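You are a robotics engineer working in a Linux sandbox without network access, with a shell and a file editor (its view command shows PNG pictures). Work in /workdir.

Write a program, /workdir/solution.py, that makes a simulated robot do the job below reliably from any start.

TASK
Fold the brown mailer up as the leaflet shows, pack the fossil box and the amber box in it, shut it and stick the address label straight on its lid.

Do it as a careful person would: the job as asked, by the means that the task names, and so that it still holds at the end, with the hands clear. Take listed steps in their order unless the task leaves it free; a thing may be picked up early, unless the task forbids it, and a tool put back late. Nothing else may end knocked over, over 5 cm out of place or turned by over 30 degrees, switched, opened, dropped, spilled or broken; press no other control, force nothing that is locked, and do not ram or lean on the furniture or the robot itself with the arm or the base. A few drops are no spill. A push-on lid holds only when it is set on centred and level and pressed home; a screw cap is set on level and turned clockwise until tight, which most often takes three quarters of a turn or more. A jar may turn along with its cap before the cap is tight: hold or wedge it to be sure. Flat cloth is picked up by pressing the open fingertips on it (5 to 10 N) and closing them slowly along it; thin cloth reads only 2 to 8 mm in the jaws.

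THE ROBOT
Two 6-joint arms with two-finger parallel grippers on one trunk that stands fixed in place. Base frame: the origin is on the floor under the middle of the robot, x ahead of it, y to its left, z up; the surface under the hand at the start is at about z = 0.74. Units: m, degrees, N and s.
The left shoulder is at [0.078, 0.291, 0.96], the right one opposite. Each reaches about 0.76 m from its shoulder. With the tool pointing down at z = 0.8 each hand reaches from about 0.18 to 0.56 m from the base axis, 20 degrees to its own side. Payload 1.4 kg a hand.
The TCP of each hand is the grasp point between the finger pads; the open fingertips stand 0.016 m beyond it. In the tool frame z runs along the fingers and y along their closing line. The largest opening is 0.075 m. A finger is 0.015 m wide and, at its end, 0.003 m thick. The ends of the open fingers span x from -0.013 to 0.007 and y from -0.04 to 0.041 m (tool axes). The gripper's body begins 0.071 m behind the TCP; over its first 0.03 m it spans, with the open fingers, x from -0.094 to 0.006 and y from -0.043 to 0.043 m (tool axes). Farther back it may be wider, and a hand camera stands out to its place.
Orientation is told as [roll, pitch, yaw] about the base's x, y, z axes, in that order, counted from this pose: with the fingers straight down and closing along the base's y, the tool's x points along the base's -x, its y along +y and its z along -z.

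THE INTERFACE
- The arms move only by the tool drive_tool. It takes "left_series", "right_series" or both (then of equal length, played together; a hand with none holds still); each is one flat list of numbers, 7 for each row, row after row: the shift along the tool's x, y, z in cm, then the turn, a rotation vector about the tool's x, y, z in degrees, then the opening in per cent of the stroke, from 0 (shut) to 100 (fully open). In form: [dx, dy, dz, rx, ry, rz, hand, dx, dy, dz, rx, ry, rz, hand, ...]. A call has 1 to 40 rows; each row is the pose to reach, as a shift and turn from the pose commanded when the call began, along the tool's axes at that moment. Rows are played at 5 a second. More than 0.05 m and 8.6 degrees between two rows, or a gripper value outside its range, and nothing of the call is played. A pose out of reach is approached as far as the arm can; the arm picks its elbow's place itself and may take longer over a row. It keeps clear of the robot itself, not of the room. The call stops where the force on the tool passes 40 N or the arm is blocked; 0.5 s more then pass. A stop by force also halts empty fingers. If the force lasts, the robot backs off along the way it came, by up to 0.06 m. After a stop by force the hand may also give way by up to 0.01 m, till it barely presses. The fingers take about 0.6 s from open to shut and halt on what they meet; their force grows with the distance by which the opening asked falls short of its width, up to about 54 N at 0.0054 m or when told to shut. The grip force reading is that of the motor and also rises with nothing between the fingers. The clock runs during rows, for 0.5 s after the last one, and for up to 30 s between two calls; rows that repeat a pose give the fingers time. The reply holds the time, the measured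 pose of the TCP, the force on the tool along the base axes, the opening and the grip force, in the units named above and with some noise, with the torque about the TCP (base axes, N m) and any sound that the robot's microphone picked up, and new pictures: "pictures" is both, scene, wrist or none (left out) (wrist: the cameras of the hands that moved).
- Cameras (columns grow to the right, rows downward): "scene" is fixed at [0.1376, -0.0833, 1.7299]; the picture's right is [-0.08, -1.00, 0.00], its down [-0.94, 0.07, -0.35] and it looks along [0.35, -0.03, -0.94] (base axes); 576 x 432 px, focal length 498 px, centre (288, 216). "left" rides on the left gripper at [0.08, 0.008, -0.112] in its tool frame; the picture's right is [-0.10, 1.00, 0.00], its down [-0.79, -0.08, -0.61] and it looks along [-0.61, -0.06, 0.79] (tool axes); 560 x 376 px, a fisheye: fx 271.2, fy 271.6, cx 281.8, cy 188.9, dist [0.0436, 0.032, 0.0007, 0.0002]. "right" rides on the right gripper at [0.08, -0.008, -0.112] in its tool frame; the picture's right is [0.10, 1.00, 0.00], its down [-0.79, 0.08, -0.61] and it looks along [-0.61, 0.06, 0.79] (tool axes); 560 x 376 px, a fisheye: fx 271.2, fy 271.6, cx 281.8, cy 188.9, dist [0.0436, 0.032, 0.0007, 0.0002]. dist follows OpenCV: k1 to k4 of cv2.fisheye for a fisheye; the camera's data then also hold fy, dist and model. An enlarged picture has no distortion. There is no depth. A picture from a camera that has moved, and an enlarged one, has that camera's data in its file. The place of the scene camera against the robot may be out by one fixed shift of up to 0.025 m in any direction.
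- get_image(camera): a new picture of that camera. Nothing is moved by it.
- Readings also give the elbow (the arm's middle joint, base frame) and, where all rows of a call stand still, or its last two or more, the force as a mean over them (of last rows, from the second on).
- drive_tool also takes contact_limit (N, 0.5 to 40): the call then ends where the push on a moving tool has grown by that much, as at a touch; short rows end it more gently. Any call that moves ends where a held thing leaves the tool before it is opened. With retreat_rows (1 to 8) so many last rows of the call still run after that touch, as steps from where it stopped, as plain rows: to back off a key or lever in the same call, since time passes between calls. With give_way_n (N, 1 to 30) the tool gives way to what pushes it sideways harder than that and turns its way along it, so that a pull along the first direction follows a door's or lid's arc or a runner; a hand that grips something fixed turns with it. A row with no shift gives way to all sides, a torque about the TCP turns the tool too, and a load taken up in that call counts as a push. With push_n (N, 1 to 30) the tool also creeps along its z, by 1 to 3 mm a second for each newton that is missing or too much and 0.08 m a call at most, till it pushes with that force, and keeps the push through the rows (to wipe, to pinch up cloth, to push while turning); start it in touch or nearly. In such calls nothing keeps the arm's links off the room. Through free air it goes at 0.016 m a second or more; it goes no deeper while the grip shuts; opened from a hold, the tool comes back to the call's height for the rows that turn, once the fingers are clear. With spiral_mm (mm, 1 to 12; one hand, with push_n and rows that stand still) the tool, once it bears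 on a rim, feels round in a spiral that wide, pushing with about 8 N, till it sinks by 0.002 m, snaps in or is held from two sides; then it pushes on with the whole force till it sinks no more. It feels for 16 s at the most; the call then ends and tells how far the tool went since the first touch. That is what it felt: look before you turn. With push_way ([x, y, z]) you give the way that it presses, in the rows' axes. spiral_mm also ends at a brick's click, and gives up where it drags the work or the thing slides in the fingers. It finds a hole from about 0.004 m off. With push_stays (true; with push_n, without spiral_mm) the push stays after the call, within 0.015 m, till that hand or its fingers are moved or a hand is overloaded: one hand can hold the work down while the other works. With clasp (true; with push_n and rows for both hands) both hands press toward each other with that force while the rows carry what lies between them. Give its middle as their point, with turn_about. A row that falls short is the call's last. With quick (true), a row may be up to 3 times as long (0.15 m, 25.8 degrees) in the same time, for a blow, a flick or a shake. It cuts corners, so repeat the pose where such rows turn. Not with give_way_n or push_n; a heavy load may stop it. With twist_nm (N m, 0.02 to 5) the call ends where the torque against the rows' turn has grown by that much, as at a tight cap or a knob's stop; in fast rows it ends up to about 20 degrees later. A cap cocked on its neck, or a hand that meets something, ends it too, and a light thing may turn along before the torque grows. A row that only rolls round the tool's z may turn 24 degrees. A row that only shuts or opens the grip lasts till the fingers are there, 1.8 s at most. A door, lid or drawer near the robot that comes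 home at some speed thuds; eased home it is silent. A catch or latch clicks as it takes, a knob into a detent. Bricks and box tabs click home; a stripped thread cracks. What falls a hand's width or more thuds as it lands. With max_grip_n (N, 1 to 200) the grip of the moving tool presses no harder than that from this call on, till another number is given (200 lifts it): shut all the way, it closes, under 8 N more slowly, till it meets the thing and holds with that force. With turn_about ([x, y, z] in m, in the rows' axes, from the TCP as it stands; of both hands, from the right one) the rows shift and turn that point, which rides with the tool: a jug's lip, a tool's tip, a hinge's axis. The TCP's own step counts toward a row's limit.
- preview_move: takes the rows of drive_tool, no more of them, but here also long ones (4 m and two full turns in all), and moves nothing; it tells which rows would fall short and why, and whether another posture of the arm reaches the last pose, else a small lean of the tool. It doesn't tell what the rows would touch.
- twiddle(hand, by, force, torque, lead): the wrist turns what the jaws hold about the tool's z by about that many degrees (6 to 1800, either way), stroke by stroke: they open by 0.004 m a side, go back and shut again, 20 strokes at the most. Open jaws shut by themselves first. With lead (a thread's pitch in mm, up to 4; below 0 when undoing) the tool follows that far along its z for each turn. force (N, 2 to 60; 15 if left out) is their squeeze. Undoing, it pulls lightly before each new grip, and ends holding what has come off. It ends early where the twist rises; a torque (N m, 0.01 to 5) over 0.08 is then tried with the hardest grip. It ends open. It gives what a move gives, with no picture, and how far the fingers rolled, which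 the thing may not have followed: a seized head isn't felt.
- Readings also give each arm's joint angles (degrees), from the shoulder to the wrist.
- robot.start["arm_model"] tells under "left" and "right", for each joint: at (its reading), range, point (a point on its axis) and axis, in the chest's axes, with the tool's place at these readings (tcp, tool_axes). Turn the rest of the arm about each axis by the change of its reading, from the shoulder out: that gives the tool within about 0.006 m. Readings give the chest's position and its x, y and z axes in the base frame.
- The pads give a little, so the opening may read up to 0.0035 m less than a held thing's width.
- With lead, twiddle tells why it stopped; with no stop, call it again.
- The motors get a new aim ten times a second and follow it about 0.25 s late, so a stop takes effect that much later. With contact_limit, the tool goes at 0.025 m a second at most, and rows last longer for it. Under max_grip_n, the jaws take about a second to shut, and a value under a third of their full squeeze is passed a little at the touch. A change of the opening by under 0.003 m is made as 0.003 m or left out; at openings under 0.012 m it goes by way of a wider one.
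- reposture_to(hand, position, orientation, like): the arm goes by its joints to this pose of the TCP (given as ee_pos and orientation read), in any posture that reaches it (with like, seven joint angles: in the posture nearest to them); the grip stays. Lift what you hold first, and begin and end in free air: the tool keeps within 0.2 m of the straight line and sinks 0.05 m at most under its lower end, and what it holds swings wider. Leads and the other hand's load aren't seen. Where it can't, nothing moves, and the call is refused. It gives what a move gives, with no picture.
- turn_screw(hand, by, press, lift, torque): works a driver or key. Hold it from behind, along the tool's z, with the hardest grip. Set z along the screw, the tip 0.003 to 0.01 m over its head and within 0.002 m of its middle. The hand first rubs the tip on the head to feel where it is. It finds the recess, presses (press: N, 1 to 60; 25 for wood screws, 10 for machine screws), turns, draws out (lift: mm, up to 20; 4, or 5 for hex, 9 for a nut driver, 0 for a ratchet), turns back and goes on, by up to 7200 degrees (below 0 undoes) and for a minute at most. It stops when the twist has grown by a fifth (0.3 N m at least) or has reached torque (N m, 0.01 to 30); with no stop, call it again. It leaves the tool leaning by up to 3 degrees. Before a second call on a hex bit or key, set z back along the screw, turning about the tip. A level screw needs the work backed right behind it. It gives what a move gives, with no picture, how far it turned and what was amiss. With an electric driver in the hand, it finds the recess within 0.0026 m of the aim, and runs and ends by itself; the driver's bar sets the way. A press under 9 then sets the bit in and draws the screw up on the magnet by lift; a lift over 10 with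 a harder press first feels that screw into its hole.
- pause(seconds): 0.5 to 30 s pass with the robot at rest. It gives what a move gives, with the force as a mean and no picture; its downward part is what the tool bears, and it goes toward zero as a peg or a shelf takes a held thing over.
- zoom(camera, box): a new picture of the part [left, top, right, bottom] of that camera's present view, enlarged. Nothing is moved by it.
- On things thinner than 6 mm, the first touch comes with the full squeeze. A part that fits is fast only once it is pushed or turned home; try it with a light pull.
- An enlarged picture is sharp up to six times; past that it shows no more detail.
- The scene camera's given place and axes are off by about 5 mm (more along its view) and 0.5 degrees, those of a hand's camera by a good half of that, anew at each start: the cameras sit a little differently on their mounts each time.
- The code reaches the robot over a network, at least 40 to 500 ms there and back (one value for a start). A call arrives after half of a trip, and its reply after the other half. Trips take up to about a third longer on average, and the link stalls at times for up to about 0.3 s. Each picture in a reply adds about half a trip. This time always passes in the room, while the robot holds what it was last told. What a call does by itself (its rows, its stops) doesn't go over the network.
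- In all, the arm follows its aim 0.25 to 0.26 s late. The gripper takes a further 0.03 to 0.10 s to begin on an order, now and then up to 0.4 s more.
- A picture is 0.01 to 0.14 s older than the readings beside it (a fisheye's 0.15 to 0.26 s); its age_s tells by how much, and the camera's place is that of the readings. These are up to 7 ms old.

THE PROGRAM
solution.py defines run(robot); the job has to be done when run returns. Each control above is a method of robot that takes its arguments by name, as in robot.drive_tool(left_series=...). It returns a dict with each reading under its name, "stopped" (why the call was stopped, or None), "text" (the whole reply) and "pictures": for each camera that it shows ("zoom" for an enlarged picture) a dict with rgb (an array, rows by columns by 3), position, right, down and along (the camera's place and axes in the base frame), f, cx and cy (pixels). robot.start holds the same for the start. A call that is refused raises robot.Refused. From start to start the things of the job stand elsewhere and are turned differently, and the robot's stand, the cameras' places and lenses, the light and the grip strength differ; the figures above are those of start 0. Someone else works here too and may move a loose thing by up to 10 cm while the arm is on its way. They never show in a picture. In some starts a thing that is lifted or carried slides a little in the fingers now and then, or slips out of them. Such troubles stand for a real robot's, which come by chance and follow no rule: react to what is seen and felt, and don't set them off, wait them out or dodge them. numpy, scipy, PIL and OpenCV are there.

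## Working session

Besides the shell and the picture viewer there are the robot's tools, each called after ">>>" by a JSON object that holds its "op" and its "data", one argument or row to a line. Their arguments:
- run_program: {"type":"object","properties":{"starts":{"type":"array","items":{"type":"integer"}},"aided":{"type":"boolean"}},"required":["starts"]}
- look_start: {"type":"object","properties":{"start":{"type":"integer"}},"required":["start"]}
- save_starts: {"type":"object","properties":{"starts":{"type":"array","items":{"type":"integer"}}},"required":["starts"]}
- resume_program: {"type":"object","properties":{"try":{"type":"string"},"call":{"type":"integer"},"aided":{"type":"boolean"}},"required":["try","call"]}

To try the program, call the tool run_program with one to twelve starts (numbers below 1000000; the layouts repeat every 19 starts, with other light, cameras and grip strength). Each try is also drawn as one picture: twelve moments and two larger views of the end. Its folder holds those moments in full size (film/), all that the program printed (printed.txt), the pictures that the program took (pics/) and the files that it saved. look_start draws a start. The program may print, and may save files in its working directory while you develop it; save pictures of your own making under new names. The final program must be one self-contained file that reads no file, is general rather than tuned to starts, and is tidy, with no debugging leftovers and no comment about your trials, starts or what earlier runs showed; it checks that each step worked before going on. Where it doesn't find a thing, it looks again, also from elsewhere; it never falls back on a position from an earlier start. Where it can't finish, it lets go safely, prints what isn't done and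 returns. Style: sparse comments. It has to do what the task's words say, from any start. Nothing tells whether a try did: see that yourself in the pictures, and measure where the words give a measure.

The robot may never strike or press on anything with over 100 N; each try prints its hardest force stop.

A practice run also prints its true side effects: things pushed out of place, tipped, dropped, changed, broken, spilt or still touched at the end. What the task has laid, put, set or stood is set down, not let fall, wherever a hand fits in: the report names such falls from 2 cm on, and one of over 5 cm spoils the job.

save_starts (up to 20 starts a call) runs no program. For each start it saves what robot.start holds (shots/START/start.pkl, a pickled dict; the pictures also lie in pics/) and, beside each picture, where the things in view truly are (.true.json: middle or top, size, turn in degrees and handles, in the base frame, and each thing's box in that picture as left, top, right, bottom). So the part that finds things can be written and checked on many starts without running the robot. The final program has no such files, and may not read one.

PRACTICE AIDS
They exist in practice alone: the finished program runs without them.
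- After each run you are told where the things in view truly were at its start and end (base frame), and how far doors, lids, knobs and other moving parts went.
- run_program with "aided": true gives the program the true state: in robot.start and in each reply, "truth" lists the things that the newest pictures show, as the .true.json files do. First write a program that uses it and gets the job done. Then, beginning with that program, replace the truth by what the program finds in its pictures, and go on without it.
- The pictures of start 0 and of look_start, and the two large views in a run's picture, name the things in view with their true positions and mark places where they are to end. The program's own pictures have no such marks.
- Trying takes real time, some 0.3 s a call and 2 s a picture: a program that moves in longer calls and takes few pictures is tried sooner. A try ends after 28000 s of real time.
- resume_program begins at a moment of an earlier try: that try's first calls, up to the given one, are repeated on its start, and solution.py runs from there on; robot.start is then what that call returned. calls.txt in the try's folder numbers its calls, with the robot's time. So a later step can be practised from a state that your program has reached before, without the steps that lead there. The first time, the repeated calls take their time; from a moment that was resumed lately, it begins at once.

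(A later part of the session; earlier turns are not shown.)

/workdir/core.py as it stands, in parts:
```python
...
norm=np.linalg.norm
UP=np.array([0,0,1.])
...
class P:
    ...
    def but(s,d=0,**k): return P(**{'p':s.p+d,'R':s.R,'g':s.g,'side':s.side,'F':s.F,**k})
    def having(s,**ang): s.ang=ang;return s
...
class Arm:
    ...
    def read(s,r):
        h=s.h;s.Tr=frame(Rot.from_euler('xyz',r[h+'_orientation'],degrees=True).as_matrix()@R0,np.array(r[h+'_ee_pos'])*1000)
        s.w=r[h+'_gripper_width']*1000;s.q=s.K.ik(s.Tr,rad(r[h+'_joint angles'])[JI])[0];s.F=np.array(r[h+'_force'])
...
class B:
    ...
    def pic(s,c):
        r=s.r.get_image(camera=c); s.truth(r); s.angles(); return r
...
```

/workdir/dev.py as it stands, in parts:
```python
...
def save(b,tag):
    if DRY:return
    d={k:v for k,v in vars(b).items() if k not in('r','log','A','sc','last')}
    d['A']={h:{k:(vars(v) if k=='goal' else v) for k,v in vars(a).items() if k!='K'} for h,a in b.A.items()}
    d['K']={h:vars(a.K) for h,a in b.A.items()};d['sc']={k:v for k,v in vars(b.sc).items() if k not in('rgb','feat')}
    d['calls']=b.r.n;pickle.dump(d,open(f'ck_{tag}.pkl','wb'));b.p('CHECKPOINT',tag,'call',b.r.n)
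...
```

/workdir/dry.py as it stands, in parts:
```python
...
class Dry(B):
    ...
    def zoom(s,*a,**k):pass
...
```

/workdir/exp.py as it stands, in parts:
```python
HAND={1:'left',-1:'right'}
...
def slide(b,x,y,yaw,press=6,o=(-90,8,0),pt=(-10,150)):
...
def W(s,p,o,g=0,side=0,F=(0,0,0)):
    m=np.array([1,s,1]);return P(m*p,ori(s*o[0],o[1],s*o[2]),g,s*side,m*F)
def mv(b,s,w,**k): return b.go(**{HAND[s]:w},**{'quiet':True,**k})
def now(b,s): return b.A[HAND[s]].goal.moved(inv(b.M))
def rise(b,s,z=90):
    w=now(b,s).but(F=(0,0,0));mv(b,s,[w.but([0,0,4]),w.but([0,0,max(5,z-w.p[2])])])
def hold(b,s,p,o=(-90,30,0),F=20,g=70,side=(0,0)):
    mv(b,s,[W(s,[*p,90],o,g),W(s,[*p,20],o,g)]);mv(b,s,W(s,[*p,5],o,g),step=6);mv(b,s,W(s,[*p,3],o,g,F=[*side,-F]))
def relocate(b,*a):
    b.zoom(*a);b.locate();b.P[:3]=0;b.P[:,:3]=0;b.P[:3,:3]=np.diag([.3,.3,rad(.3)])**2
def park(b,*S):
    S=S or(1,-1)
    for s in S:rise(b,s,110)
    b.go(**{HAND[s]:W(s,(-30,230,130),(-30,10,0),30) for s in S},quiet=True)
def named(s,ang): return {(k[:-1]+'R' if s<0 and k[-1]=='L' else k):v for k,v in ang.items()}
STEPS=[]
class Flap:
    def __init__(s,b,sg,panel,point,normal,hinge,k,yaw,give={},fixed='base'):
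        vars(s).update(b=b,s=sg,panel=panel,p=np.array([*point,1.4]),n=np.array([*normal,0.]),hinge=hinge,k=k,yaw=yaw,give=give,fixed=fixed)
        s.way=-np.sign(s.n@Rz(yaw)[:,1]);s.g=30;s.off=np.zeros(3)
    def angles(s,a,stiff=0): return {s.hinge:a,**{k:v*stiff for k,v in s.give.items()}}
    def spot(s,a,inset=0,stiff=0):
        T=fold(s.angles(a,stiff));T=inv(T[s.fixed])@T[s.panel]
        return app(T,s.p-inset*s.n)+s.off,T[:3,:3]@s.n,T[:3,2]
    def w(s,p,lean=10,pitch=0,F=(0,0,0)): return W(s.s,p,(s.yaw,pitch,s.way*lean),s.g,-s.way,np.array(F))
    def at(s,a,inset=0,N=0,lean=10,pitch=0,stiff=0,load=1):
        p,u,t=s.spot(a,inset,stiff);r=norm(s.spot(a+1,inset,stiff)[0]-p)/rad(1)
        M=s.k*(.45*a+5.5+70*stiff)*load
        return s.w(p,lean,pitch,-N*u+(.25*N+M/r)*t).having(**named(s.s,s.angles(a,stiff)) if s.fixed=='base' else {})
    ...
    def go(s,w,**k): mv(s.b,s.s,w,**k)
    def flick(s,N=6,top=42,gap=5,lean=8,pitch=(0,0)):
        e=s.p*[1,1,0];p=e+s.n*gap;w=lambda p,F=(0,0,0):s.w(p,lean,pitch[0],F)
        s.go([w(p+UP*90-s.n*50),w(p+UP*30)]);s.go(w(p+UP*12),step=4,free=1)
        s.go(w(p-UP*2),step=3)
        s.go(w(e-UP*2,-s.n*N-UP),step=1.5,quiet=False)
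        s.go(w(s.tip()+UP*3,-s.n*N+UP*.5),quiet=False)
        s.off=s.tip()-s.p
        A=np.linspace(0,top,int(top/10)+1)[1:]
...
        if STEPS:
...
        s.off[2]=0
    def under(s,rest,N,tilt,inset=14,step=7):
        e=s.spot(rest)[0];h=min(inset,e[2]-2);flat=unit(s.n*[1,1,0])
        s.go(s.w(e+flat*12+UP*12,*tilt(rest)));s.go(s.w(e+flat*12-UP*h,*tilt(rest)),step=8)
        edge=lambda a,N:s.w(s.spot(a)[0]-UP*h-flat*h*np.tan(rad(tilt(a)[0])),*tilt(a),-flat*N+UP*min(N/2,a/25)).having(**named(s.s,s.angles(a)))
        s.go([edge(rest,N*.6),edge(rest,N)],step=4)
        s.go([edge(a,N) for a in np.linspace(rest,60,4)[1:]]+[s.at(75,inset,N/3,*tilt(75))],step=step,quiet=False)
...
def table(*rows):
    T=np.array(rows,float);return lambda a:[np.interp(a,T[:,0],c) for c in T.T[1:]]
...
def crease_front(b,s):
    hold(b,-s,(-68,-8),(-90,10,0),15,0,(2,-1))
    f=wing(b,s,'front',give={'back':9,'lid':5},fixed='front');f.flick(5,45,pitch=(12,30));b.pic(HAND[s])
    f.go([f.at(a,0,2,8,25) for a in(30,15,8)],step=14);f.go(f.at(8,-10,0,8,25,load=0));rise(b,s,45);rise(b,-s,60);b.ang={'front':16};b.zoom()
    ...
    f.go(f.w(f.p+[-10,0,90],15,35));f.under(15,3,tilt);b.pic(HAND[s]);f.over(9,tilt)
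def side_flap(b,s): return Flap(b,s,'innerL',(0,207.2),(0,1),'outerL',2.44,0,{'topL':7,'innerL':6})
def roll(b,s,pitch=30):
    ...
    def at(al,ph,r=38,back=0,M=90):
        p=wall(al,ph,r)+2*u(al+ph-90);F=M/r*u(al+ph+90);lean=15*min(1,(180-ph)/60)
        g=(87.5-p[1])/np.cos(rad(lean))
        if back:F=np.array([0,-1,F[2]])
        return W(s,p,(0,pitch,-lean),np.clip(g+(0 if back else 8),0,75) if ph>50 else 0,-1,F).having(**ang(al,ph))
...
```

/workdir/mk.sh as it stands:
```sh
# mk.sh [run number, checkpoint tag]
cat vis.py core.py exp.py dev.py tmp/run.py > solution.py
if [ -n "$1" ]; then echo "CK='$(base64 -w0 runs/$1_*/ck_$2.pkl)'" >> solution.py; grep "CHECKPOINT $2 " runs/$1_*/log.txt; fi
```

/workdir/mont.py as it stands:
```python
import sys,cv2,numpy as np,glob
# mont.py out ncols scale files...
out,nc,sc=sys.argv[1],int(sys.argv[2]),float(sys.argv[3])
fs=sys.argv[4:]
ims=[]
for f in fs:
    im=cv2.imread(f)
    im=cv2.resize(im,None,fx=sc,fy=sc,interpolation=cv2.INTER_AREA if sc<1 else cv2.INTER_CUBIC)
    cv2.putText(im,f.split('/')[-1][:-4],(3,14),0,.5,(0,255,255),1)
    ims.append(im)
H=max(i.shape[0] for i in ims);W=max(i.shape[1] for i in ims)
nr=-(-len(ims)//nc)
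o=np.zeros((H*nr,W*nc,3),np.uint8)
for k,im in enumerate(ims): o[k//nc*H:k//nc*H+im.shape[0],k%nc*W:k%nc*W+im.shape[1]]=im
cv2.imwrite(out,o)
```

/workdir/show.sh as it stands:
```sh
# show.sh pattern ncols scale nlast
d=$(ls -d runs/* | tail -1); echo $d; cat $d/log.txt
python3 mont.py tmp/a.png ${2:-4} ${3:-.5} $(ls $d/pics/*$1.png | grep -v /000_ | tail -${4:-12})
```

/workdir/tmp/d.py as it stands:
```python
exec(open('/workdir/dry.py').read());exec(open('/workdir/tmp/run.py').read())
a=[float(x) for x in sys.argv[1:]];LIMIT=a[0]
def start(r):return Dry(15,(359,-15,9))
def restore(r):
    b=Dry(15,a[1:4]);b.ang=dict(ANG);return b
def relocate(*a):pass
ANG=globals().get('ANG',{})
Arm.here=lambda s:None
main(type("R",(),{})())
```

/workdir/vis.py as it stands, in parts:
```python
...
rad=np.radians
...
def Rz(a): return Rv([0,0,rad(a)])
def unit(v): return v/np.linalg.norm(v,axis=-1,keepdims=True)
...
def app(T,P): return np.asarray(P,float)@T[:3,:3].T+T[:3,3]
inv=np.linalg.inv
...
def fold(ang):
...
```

View /workdir/tmp/a.png

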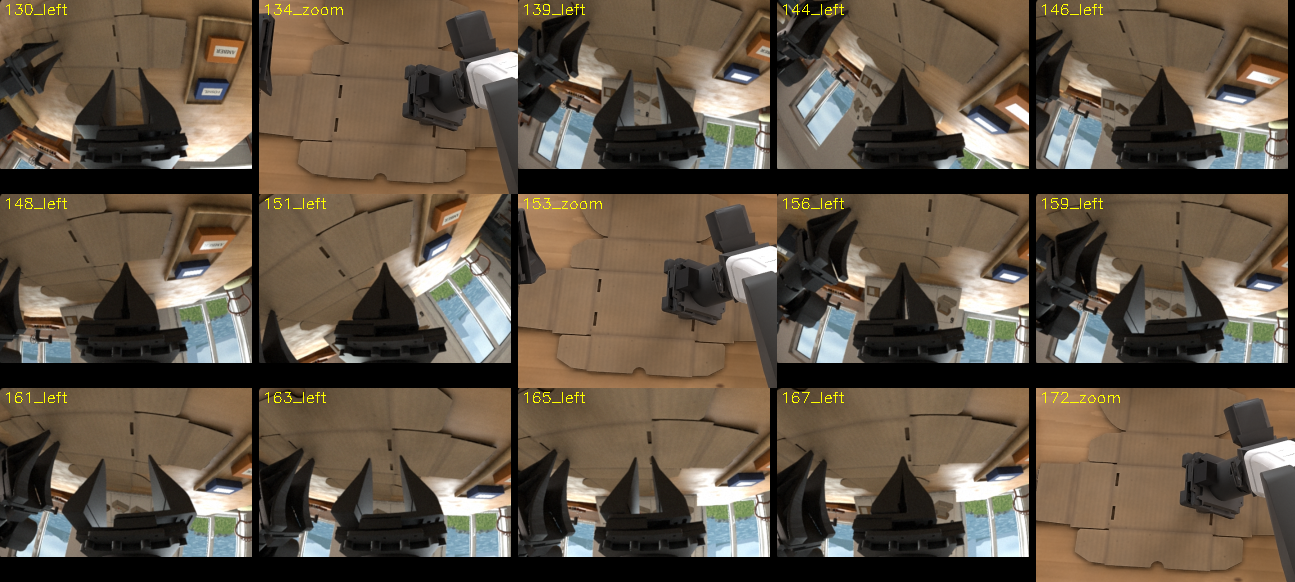

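```bash
cd /workdir; python3 - <<'E'
s=open('exp.py').read()
s=s.replace("""        s.go([s.at(a,0,N*np.interp(a,[25,60],[1,.6]),lean,np.interp(a,[15,top],pitch),np.interp(a,[0,15,30,60],[0,1,.8,0])) for a in A],step=14,quiet=False)
""","""        path=lambda A:[s.at(a,0,N*np.interp(a,[25,60],[1,.6]),lean,np.interp(a,[15,top],pitch),np.interp(a,[0,15,30,60],[0,1,.8,0])) for a in A]
        if STEPS:
            for w in path(STEPS):s.go(w,step=10,quiet=False,pictures='wrist')
        else:s.go(path(A),step=14,quiet=False)
""").replace("class Flap:","STEPS=[]\nclass Flap:")
open('exp.py','w').write(s)
E
cat > tmp/run.py <<'E'
def main(robot):
    b=restore(robot);robot.n=93;b.ang={};s=-1;STEPS[:]=[2,4,7,10,14,19,25,32,40]
    hold(b,-s,(-5,40),(-90,42,0),20,30)
    f=side_flap(b,s);f.flick(4,55);rise(b,s);b.zoom()
E
bash mk.sh 033 d
```

```text
CHECKPOINT d call 93
```

>>> {"op": "resume_program", "data": {
  "try": "runs/033_start15",
  "call": 93,
  "aided": true
}}

```text
start 15: the program ran to its end; ended at 192 s after 19 calls; force stops 0; side effects: swap box is still touched; picture: runs/037_start15/film.png
truly, at the start (base frame, m): brown mailer middle [0.359, -0.015, 0.741], turned -81.0 degrees; fossil box middle [0.484, 0.263, 0.753], turned -87.0 degrees; brown mailer inside top [0.363, -0.015, 0.743], turned -81.0 degrees; amber box middle [0.388, 0.258, 0.753], turned -87.0 degrees; address label middle [0.444, -0.408, 0.815], turned -64.0 degrees; brown mailer right front ear middle [0.295, -0.133, 0.741], turned to -0.0 degrees (shut 90.0, open 0.0); brown mailer left inner wall middle [0.33, 0.163, 0.741], turned to 0.0 degrees (shut 90.0, open 0.0); brown mailer right outer wall middle [0.378, -0.129, 0.741], turned to -0.0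 degrees (shut 90.0, open 0.0); brown mailer left wall top middle [0.335, 0.131, 0.741], turned to 0.0 degrees (shut 90.0, open 0.0); brown mailer right wall top middle [0.383, -0.162, 0.741], turned to 0.0 degrees (shut 90.0, open 0.0); brown mailer left outer wall middle [0.341, 0.099, 0.741], turned to -0.0 degrees (shut 90.0, open 0.0); brown mailer front wall middle [0.277, -0.028, 0.741], turned to 0.0 degrees (shut 90.0, open 0.0); brown mailer right inner wall middle [0.388, -0.194, 0.741], turned to 0.0 degrees (shut 90.0, open 0.0); swap tray middle [0.436, 0.26, 0.746], turned -87.0 degrees; brown mailer left back ear middle [0.423, 0.103, 0.741], turned to 0.0 degrees (shut 90.0, open 0.0); brown mailer right back ear middle [0.457, -0.107, 0.741], turned to 0.0 degrees (shut 90.0, open 0.0)
truly, at the end (base frame, m): brown mailer middle [0.396, -0.03, 0.741], turned -89.0 degrees; fossil box middle [0.484, 0.263, 0.753], turned -87.0 degrees; brown mailer inside top [0.4, -0.03, 0.743], turned -89.0 degrees; amber box middle [0.388, 0.258, 0.753], turned -87.0 degrees; address label middle [0.444, -0.408, 0.815], turned -64.0 degrees; brown mailer left outer wall middle [0.395, 0.085, 0.742], turned to 0.0 degrees (shut 90.0, open 0.0); brown mailer left front ear middle [0.313, 0.075, 0.742], turned to 0.0 degrees (shut 90.0, open 0.0); brown mailer front wall middle [0.313, -0.031, 0.742], turned to 0.0 degrees (shut 90.0, open 0.0); brown mailer left wall top middle [0.395, 0.118, 0.742], turned to -0.0 degrees (shut 90.0, open 0.0); brown mailer left back ear middle [0.477, 0.077, 0.742], turned to 0.0 degrees (shut 90.0, open 0.0); brown mailer back wall middle [0.48, -0.029, 0.741], turned to 0.0 degrees (shut 90.0, open 0.0); brown mailer right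 inner wall middle [0.399, -0.211, 0.745], turned to -1.6 degrees (shut 90.0, open 0.0); brown mailer right wall top middle [0.398, -0.178, 0.742], turned to 6.1 degrees (shut 90.0, open 0.0); brown mailer right outer wall middle [0.398, -0.146, 0.742], turned to 0.1 degrees (shut 90.0, open 0.0); brown mailer left inner wall middle [0.394, 0.151, 0.742], turned to 0.0 degrees (shut 90.0, open 0.0); brown mailer right back ear middle [0.48, -0.135, 0.742], turned to 0.0 degrees (shut 90.0, open 0.0)
truly, parts that move: brown mailer right front ear turns from 90 (shut) to 0 (open) degrees: -0 at the start, -0 to -0 on the way, 0 at the end; brown mailer left inner wall turns from 90 (shut) to 0 (open) degrees: 0 at the start, 0 to 0 on the way, 0 at the end; brown mailer right outer wall turns from 90 (shut) to 0 (open) degrees: -0 at the start, -0 to 10.4 on the way, 0.1 at the end; brown mailer left wall top turns from 90 (shut) to 0 (open) degrees: 0 at the start, 0 to 0 on the way, -0 at the end; brown mailer right wall top turns from 90 (shut) to 0 (open) degrees: 0 at the start, 0 to 23.8 on the way, 6.1 at the end; brown mailer left outer wall turns from 90 (shut) to 0 (open) degrees: -0 at the start, -0 to -0 on the way, 0 at the end; brown mailer front wall turns from 90 (shut) to 0 (open) degrees: 0 at the start, 0 to 0 on the way, 0 at the end; brown mailer right inner wall turns from 90 (shut) to 0 (open) degrees: 0 at the start, -1.6 to 14.5 on the way, -1.6 at the end
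```

```bash
cd /workdir; bash show.sh '' 5 .45 10
```

```text
runs/037_start15
 r t 179.7 want [  -0.  -207.2   -2. ] err [-0.4 -2.6 -0.4] rot [ 0.3  0.2 -0.5] F [ 0.   4.6 -0.9] w 29.4
 r t 181.0 want [  -0.4 -209.8    0.6] err [-0.3  1.1  1.9] rot [ 0.2  0.  -0.3] F [ 0.1  3.9 -0.5] w 29.3
 r t 181.8 want [  -0.7 -208.5    8.5] err [ 0.  -0.9  3.1] rot [ 0.2  0.  -0.5] F [ 0.1  4.5 -0.8] w 29.4
   t 181.8 [0.396, -0.03, 0.741] 1.0 0 innerR=3 outerR=3 topR=4
 r t 182.7 want [  -0.7 -208.    14.5] err [ 0.1 -0.7  3.4] rot [ 0.1  0.1 -0.3] F [ 0.1  4.5 -1. ] w 29.4
   t 182.7 [0.396, -0.03, 0.741] 1.0 0 innerR=5 outerR=4 topR=5
 r t 183.6 want [  -0.7 -206.7   23.5] err [0.4 0.5 4.1] rot [ 0.1  0.2 -0.3] F [ 0.1  4.4 -1.4] w 29.4
   t 183.6 [0.396, -0.03, 0.741] 1.0 0 innerR=8 outerR=6 topR=9
 r t 184.5 want [  -0.7 -204.6   32.3] err [0.5 0.8 2.5] rot [ 0.4  0.1 -0.3] F [ 0.   4.5 -0.6] w 29.4
   t 184.5 [0.396, -0.03, 0.741] 1.0 0 innerR=10 outerR=7 topR=11
 r t 185.6 want [  -0.7 -200.8   43.7] err [0.5 4.2 4.1] rot [ 0.4 -0.  -0.3] F [ 0.1  4.1 -1.5] w 29.4
   t 185.6 [0.396, -0.03, 0.741] 1.0 0 innerR=14 outerR=10 topR=15
 r t 186.7 want [  -0.7 -196.7   53.6] err [0.7 6.4 2.2] rot [ 1.3 -0.3 -0.3] F [ 0.   3.7 -0.7] w 29.3
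   t 186.7 [0.396, -0.03, 0.741] 1.0 0 innerR=14 outerR=10 topR=24
 r t 187.8 want [  -0.7 -191.4   63.9] err [ 1.6 23.1  1.5] rot [ 4.5 -0.4  0.4] F [0.  0.1 0.6] w 29.0
   t 187.8 [0.396, -0.03, 0.741] 1.0 0 innerR=-2 topR=6
 r t 188.9 want [  -0.7 -184.2   74.9] err [ 2.8 23.1  2.5] rot [ 4.8 -0.6  0.3] F [-0.1 -0.2 -0.1] w 29.0
   t 188.9 [0.396, -0.03, 0.741] 1.0 0 innerR=-2 topR=6
 r t 190.0 want [  -0.7 -175.3   85.8] err [ 2.5 19.9  1.5] rot [ 4.4 -0.5  0. ] F [-0.1 -0.2 -0.3] w 29.0
   t 190.0 [0.396, -0.03, 0.741] 1.0 0 innerR=-2 topR=6
   t 191.7 [0.396, -0.03, 0.741] 1.0 0 innerR=-2 topR=6
```

```bash
cd /workdir
python3 - <<'E'
s=open('exp.py').read()
s=s[:s.index("def side_flap")]+'''def side_flap(b,s): return Flap(b,s,'innerL',(0,207.2),(0,1),'topL',1.3,0,{'outerL':10,'innerL':14})
def prefold(b,s):
    f=side_flap(b,s);f.flick(4,50);b.pic(HAND[s])
    f.go([f.at(a,0,2,8) for a in(38,26)],step=14);f.go(f.at(26,-12,0,8,load=0));b.ang.update(named(s,{'topL':20}));b.zoom()
    tilt=table((20,15,0),(150,15,0))
    f.off*=0;f.under(20,2,tilt);b.pic(HAND[s])
    for A in((90,105),(120,135),(150,160),(170,175)):f.go([f.at(a,14,.5,*tilt(a)) for a in A],step=7,quiet=False,pictures='wrist')
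    f.go(now(b,s).but(F=[0,0,-5]),hold=10,quiet=False,pictures='wrist')
    f.go([f.at(a,i,0,*tilt(a),load=0) for a,i in((150,14),(120,14),(90,14),(75,14),(72,-25))]);b.pic(HAND[s])
'''
open('exp.py','w').write(s)
E
cat > tmp/run.py <<'E'
def main(robot):
    b=restore(robot);robot.n=37;b.ang={};s=-1;STEPS[:]=[2,4,7,10,14,19,25,32,40]
    crease_front(b,s);park(b);STEPS[:]=[];save(b,'b');relocate(b)
    hold(b,-s,(-5,40),(-90,42,0),20,30);prefold(b,s);park(b);b.zoom();save(b,'c')
E
bash mk.sh 033 a
```

```text
CHECKPOINT a call 37
```

>>> {"op": "resume_program", "data": {
  "try": "runs/033_start15",
  "call": 37,
  "aided": true
}}

```text
start 15: the program ran to its end; ended at 148 s after 56 calls; force stops 0; side effects: none; picture: runs/038_start15/film.png
truly, at the start (base frame, m): brown mailer middle [0.359, -0.015, 0.741], turned -81.0 degrees; fossil box middle [0.484, 0.263, 0.753], turned -87.0 degrees; brown mailer inside top [0.363, -0.015, 0.743], turned -81.0 degrees; amber box middle [0.388, 0.258, 0.753], turned -87.0 degrees; address label middle [0.444, -0.408, 0.815], turned -64.0 degrees; brown mailer right front ear middle [0.295, -0.133, 0.741], turned to -0.0 degrees (shut 90.0, open 0.0); brown mailer left inner wall middle [0.33, 0.163, 0.741], turned to 0.0 degrees (shut 90.0, open 0.0); brown mailer right outer wall middle [0.378, -0.129, 0.741], turned to -0.0 degrees (shut 90.0, open 0.0); brown mailer left wall top middle [0.335, 0.131, 0.741], turned to 0.0 degrees (shut 90.0, open 0.0); brown mailer right wall top middle [0.383, -0.162, 0.741], turned to 0.0 degrees (shut 90.0, open 0.0); brown mailer left outer wall middle [0.341, 0.099, 0.741], turned to -0.0 degrees (shut 90.0, open 0.0); brown mailer front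 wall middle [0.277, -0.028, 0.741], turned to 0.0 degrees (shut 90.0, open 0.0); brown mailer right inner wall middle [0.388, -0.194, 0.741], turned to 0.0 degrees (shut 90.0, open 0.0); swap tray middle [0.436, 0.26, 0.746], turned -87.0 degrees; brown mailer left back ear middle [0.423, 0.103, 0.741], turned to 0.0 degrees (shut 90.0, open 0.0); brown mailer right back ear middle [0.457, -0.107, 0.741], turned to 0.0 degrees (shut 90.0, open 0.0)
truly, at the end (base frame, m): brown mailer middle [0.333, -0.03, 0.741], turned -93.0 degrees; fossil box middle [0.484, 0.263, 0.753], turned -87.0 degrees; brown mailer inside top [0.337, -0.031, 0.743], turned -93.0 degrees; amber box middle [0.388, 0.258, 0.753], turned -87.0 degrees; address label middle [0.444, -0.408, 0.815], turned -64.0 degrees; brown mailer right inner wall middle [0.327, -0.17, 0.777], turned to 11.2 degrees (shut 90.0, open 0.0); brown mailer left inner wall middle [0.341, 0.15, 0.742], turned to 0.1 degrees (shut 90.0, open 0.0); brown mailer right wall top middle [0.327, -0.175, 0.745], turned to 88.9 degrees (shut 90.0, open 0.0); brown mailer left wall top middle [0.339, 0.118, 0.742], turned to -0.1 degrees (shut 90.0, open 0.0); brown mailer right outer wall middle [0.328, -0.146, 0.742], turned to 0.1 degrees (shut 90.0, open 0.0); brown mailer left outer wall middle [0.338, 0.085, 0.742], turned to 0.0 degrees (shut 90.0, open 0.0); swap tray middle [0.436, 0.26, 0.746], turned -87.0 degrees; brown mailer right front ear middle [0.246, -0.133, 0.742], turned to 0.0 degrees (shut 90.0, open 0.0); brown mailer left front ear middle [0.256, 0.079, 0.742], turned to 0.0 degrees (shut 90.0, open 0.0); brown mailer right back ear middle [0.41, -0.14, 0.742], turned to 0.0 degrees (shut 90.0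, open 0.0); brown mailer left back ear middle [0.42, 0.072, 0.742], turned to 0.0 degrees (shut 90.0, open 0.0)
truly, parts that move: brown mailer right front ear turns from 90 (shut) to 0 (open) degrees: -0 at the start, -0 to -0 on the way, 0 at the end; brown mailer left inner wall turns from 90 (shut) to 0 (open) degrees: 0 at the start, 0 to 0.1 on the way, 0.1 at the end; brown mailer right outer wall turns from 90 (shut) to 0 (open) degrees: -0 at the start, -0 to 7.9 on the way, 0.1 at the end; brown mailer left wall top turns from 90 (shut) to 0 (open) degrees: 0 at the start, -0.1 to 0 on the way, -0.1 at the end; brown mailer right wall top turns from 90 (shut) to 0 (open) degrees: 0 at the start, -0.2 to 155.8 on the way, 88.9 at the end; brown mailer left outer wall turns from 90 (shut) to 0 (open) degrees: -0 at the start, -0 to -0 on the way, 0 at the end; brown mailer front wall turns from 90 (shut) to 0 (open) degrees: 0 at the start, 0 to 0 on the way, 0 at the end; brown mailer right inner wall turns from 90 (shut) to 0 (open) degrees: 0 at the start, 0 to 25.7 on the way, 11.2 at the end
```

```bash
cd /workdir; bash show.sh '' 5 .45 10
```

```text
runs/038_start15
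 r t 67.1 want [ 198. -106.   -2.] err [-6.   3.3  5.7] rot [ 0.5  1.8 -0.6] F [-3.6  1.3 -3.1] w 29.4
 r t 68.3 want [ 192.  -102.7    6.7] err [-33.5   8.9  -2. ] rot [ 0.6  7.1 -0.3] F [-0.7 -0.3  0.4] w 29.3
 r t 69.8 want [158.1 -93.8  17.5] err [-35.4   7.8   0.6] rot [ 0.5  7.4 -0.1] F [-0.4 -0.3  0.2] w 29.3
   t 69.8 [0.332, -0.029, 0.742] -3.0 0 
 r t 70.9 want [157.  -93.8  30.3] err [-39.2   6.4  -1.9] rot [ 0.2  8.  -0.5] F [-0.  -0.3  1. ] w 29.3
   t 70.9 [0.332, -0.029, 0.742] -3.0 0 
 r t 72.0 want [154.2 -93.8  49.2] err [-38.4   7.3  -0.5] rot [ 0.4  7.6 -0.4] F [-0.1 -0.3  0.3] w 29.3
   t 72.0 [0.332, -0.029, 0.742] -3.0 0 
 r t 73.1 want [149.7 -93.8  67.9] err [-36.2   7.9   0.3] rot [ 0.6  7.2 -0.3] F [-0.4 -0.4 -0.2] w 29.3
   t 73.1 [0.332, -0.029, 0.742] -3.0 0 
 r t 74.4 want [141.5 -93.8  92. ] err [-36.5   6.2  -1.9] rot [ 0.2  7.8 -0.2] F [-0.5 -0.2  0.5] w 29.3
   t 74.4 [0.332, -0.029, 0.742] -3.0 0 
 r t 75.7 want [132.8 -93.8 112.5] err [-39.    7.9  -2.5] rot [ 0.4  8.5 -0.3] F [-0.1 -0.7  0.5] w 29.3
   t 75.7 [0.332, -0.029, 0.742] -3.0 0 
 r t 77.0 want [121.7 -93.8 133.6] err [-39.9   4.7  -1.7] rot [ 0.6  8.7 -0.3] F [ 0.  -0.1 -0.7] w 29.3
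   t 77.0 [0.332, -0.029, 0.742] -3.0 0 
 r t 78.3 want [106.8 -93.8 156.2] err [-36.    4.7  -4.9] rot [ 0.3  8.4 -0. ] F [-0.  -0.4  0.1] w 29.3
   t 78.3 [0.332, -0.029, 0.742] -3.0 0 
 r t 79.7 want [ 88.5 -93.8 178.3] err [-31.8   3.3  -3.5] rot [0.3 7.3 0.1] F [ 0.1  0.1 -1.4] w 29.3
   t 79.7 [0.333, -0.029, 0.742] -3.0 0 
   t 79.7 [0.333, -0.029, 0.742] -3.0 0 
   t 89.1 [0.333, -0.029, 0.742] -3.0 0 
CHECKPOINT b call 63
   t 96.0 [0.333, -0.029, 0.742] -3.0 0 
 r t 111.9 want [   0.  -207.2   -2. ] err [-1.5 -2.4  0.8] rot [ 0.2  0.3 -0.2] F [ 0.1  4.6 -1.9] w 29.8
 r t 113.2 want [  -1.5 -209.6    1.8] err [-0.3  0.6  0.8] rot [ 0.2 -0.1  0. ] F [ 0.1  4.  -0.2] w 29.6
 r t 115.8 want [  -1.8 -181.3   57.2] err [0.3 1.1 0.5] rot [ 0.2 -0.3 -0.1] F [-0.   2.9 -1.8] w 29.4
   t 115.8 [0.333, -0.03, 0.741] -2.0 0 innerR=15 outerR=4 topR=40
   t 118.9 [0.333, -0.03, 0.741] -2.0 0 innerR=2 topR=16
 r t 126.6 want [   0.  -157.3   48.2] err [-1.2 -1.2  1.8] rot [-0.4  0.   0.1] F [ 0.1  2.  -1.9] w 29.4
   t 126.6 [0.333, -0.03, 0.741] -2.0 0 innerR=13 outerR=8 topR=55
 r t 128.2 want [   0.  -132.1   48.2] err [-1.3 -1.4  0.3] rot [-0.6  0.2  0.1] F [ 0.1  1.8 -1.3] w 29.4
   t 128.2 [0.333, -0.03, 0.741] -2.0 0 innerR=13 outerR=6 topR=89
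 r t 129.8 want [   0.  -110.4   35.7] err [-0.9 -2.1 -0.4] rot [-0.6  0.3  0. ] F [ 0.   1.5 -1.8] w 29.4
   t 129.8 [0.333, -0.03, 0.741] -2.0 0 innerR=12 outerR=5 topR=124
 r t 131.3 want [  0.  -99.1  18. ] err [-0.9 -4.7 -0.6] rot [-1.3  0.2  0.1] F [-0.1  1.3 -2.6] w 29.3
   t 131.3 [0.333, -0.03, 0.741] -2.0 0 innerR=12 topR=150
 r t 132.6 want [  0.  -96.4   5.6] err [-0.5 -4.2  3.7] rot [-0.9  0.1 -0.2] F [-0.   1.5 -6. ] w 29.1
   t 132.6 [0.333, -0.03, 0.741] -2.0 0 innerR=18 topR=156
 r t 136.1 want [  0.  -96.4   5.6] err [-0.6 -4.2  0.1] rot [-1.  -0.  -0.2] F [-0.1  1.1 -5.8] w 29.3
   t 136.1 [0.333, -0.03, 0.741] -3.0 0 innerR=26 topR=154
   t 138.6 [0.333, -0.03, 0.741] -3.0 0 innerR=11 topR=89
   t 147.4 [0.333, -0.03, 0.741] -3.0 0 innerR=11 topR=89
CHECKPOINT c call 93
```

```bash
cd /workdir
python3 - <<'E'
s=open('exp.py').read()
s=s[:s.index("STEPS=[]")]+'''STEPS=[]
def table(*rows):
    T=np.array(rows,float);return lambda a:[np.interp(a,T[:,0],c) for c in T.T[1:]]
class Flap:
    def __init__(s,b,sg,panel,point,normal,hinge,M,yaw,give={},fixed='base'):
        vars(s).update(b=b,s=sg,panel=panel,p=np.array([*point,1.4]),n=np.array([*normal,0.]),hinge=hinge,M=M,yaw=yaw,give=give,fixed=fixed)
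        s.way=-np.sign(s.n@Rz(yaw)[:,1]);s.g=30;s.off=np.zeros(3);s.rest=0;s.most=14
    def load(s,a): return np.clip((a-s.rest)/(s.most-s.rest),0,1)
    def bent(s,a,c=.5): s.most=a;s.rest=c*(a-10)
    def angles(s,a): return {s.hinge:a,**{k:v*s.load(a) for k,v in s.give.items()}}
    def spot(s,a,inset=0):
        T=fold(s.angles(a));T=inv(T[s.fixed])@T[s.panel];T0=inv(fold(s.angles(a))[s.fixed])@fold({**s.angles(a),s.hinge:a+1})[s.fixed] if 0 else 0
        return app(T,s.p-inset*s.n)+s.off,T[:3,:3]@s.n,T[:3,2]
    def lever(s,a,inset):
        A=s.angles(a);pts=[app(inv(T[s.fixed])@T[s.panel],s.p-inset*s.n) for T in(fold(A),fold({**A,s.hinge:a+1}))]
        return (pts[1]-pts[0])/rad(1)
    def force(s,a,inset,F,along): v=s.lever(a,inset);return F+along*(s.M*s.load(a)-F@v)/(along@v)
    def w(s,p,lean=10,pitch=0,F=(0,0,0)): return W(s.s,p,(s.yaw,pitch,s.way*lean),s.g,-s.way,np.array(F))
    def at(s,a,inset=0,N=0,lean=10,pitch=0,load=1):
        p,u,t=s.spot(a,inset)
        return s.w(p,lean,pitch,s.force(a,inset,-N*u,t)*load+.2*N*UP).having(**named(s.s,s.angles(a)) if s.fixed=='base' else {})
    def tip(s): return s.b.tip(HAND[s.s])*[1,s.s,1]
    def go(s,w,**k): mv(s.b,s.s,w,**k)
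    def flick(s,N=6,top=42,gap=9,lean=8,pitch=(0,0)):
        e=s.p*[1,1,0];p=e+s.n*gap;w=lambda p,F=(0,0,0):s.w(p,lean,pitch[0],F)
        s.go([w(p+UP*90-s.n*50),w(p+UP*30)]);s.go(w(p+UP*12),step=4,free=1)
        s.go(w(p-UP*2),step=3,quiet=False)
        s.go(w(e-UP*2,-s.n*N-UP),step=2,quiet=False)
        s.go(w(s.tip()+UP*3,-s.n*N+UP*.5),quiet=False)
        s.off=s.tip()-s.p-UP
        path=lambda A:[s.at(a,0,N*np.interp(a,[25,60],[1,.7]),lean,np.interp(a,[15,top],pitch)) for a in A]
        if STEPS:
            for w in path([a for a in STEPS if a<top]+[top]):s.go(w,step=10,quiet=False,pictures='wrist')
        else:s.go(path([7,14,*np.linspace(14,top,4)[1:]]),step=14,quiet=False,pictures='wrist')
        s.off[2]=0;s.bent(top);back=s.rest+.25*(top-s.rest)
        s.go([s.at(a,0,2,lean,pitch[1]) for a in((top+back)/2,back)],step=14);s.go(s.at(back,-12,0,lean,pitch[1],0));s.off*=0
        s.b.ang.update(named(s.s,{s.hinge:s.rest}))
    def under(s,N,tilt,inset=14,step=7):
        e=s.spot(s.rest)[0];h=min(inset,e[2]-2);flat=unit(s.n*[1,1,0]);a0=s.rest
        s.go(s.w(e+flat*12+UP*12,*tilt(a0)));s.go(s.w(e+flat*12-UP*h,*tilt(a0)),step=8)
        def edge(a,N):
            T=s.M*s.load(a)/norm(s.lever(a,0));F=s.force(a,0,-flat*max(N,T*.8),UP)
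            return s.w(s.spot(a)[0]-UP*h-flat*h*np.tan(rad(tilt(a)[0])),*tilt(a),F*[1,1,F[2]>0]).having(**named(s.s,s.angles(a)))
        s.go([edge(a0,N*.6),edge(a0,N)],step=4)
        s.go([edge(a,N) for a in np.linspace(a0,55,4)[1:]]+[s.at(72,inset,0,*tilt(72))],step=step,quiet=False,pictures='wrist')
    def push(s,groups,tilt,step=7):
        extra=np.zeros(3);h=HAND[s.s]
        for G in groups:
            ws=[s.at(a,*tilt(a)[2:],0,*tilt(a)[:2]) for a in G]
            s.go([w.but(F=w.F+extra).having(**w.ang) for w in ws],step=step,quiet=False,pictures='wrist')
            extra=.7*(s.b.force(h)-ws[-1].F)*[1,1,0]
    def release(s,tilt,top):
        s.bent(top,.62);rest=named(s.s,{s.hinge:s.rest})
        s.go([s.at(a,*tilt(a)[2:],0,*tilt(a)[:2]) for a in np.linspace(top,s.rest,5)[1:]]+[s.at(s.rest-12,i,0,*tilt(s.rest)[:2]).having(**rest) for i in(tilt(s.rest)[2],-25)],step=14)
def wing(b,s,hinge,**k): return Flap(b,s,'wingL',(200.5,98.4),(.947,.321),hinge,320,-64,**k)
def crease_front(b,s):
    hold(b,-s,(-68,-8),(-90,10,0),15,0,(2,-1))
    wing(b,s,'front',give={'back':9,'lid':9,'wingL':8},fixed='front').flick(4,42,pitch=(12,30));rise(b,s,45);rise(b,-s,60);b.zoom()
def raise_front(b,s):
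    hold(b,-s,(30,25),(-90,42,0),22,40,(-4,0))
    f=Flap(b,s,'front',(-112.6,25),(-1,0),'front',320,-90);f.bent(42);tilt=table((60,15,35,16),(120,10,35,16))
    f.go(f.w(f.p+[-10,0,90],15,35));f.under(3,lambda a:tilt(a)[:2],16)
    f.push([(85,95),(105,115),(125,135)],tilt);f.go(now(b,s).but(F=now(b,s).F+[1,0,-3]),quiet=False,pictures='wrist');b.r.pause(seconds=20);b.pic(HAND[s]);f.release(tilt,138)
def raise_back(b,s):
    hold(b,-s,(0,-5),(-90,30,0),15,30,(3,-1))
    f=wing(b,s,'back',give={'lid':13,'wingL':10});f.flick(4,48,pitch=(12,35));b.zoom()
'''
s=s.replace(";T0=inv(fold(s.angles(a))[s.fixed])@fold({**s.angles(a),s.hinge:a+1})[s.fixed] if 0 else 0","")
open('exp.py','w').write(s)
E
cat > tmp/run.py <<'E'
def main(robot):
    b=restore(robot);robot.n=37;b.ang={};s=-1;STEPS[:]=[3,6,10,14,19,25,32]
    crease_front(b,s);park(b);STEPS[:]=[];save(b,'b')
    slide(b,375,-30,0);park(b);relocate(b);raise_front(b,s);park(b);relocate(b);save(b,'c')
E
python3 tmp/d.py -1 332 -29 -3 | grep -v "{'out z': ..}";bash mk.sh 033 a
```

```text
hold:36 l [-68.  -8.  20.] {'arm': 32}
under:87 r [-106.2  -25.     2. ] {'arm': 37}
under:88 r [-67.2 -25.   41.9] {'arm': 17}
push:93 r [-50.3 -25.   43.8] {'arm': 11}
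push:93 r [-36. -25.  40.] {'arm': 6}
push:93 r [-23.9 -25.   31.5] {'arm': 3}
raise_front:106 r [-23.9 -25.   31.5] {'arm': 3}
CHECKPOINT a call 37Traceback (most recent call last):
  File "/workdir/tmp/d.py", line 9, in <module>
    main(type("R",(),{})())
    ~~~~^^^^^^^^^^^^^^^^^^^
  File "<string>", line 4, in main
  File "<string>", line 420, in raise_front
AttributeError: 'R' object has no attribute 'pause'
```

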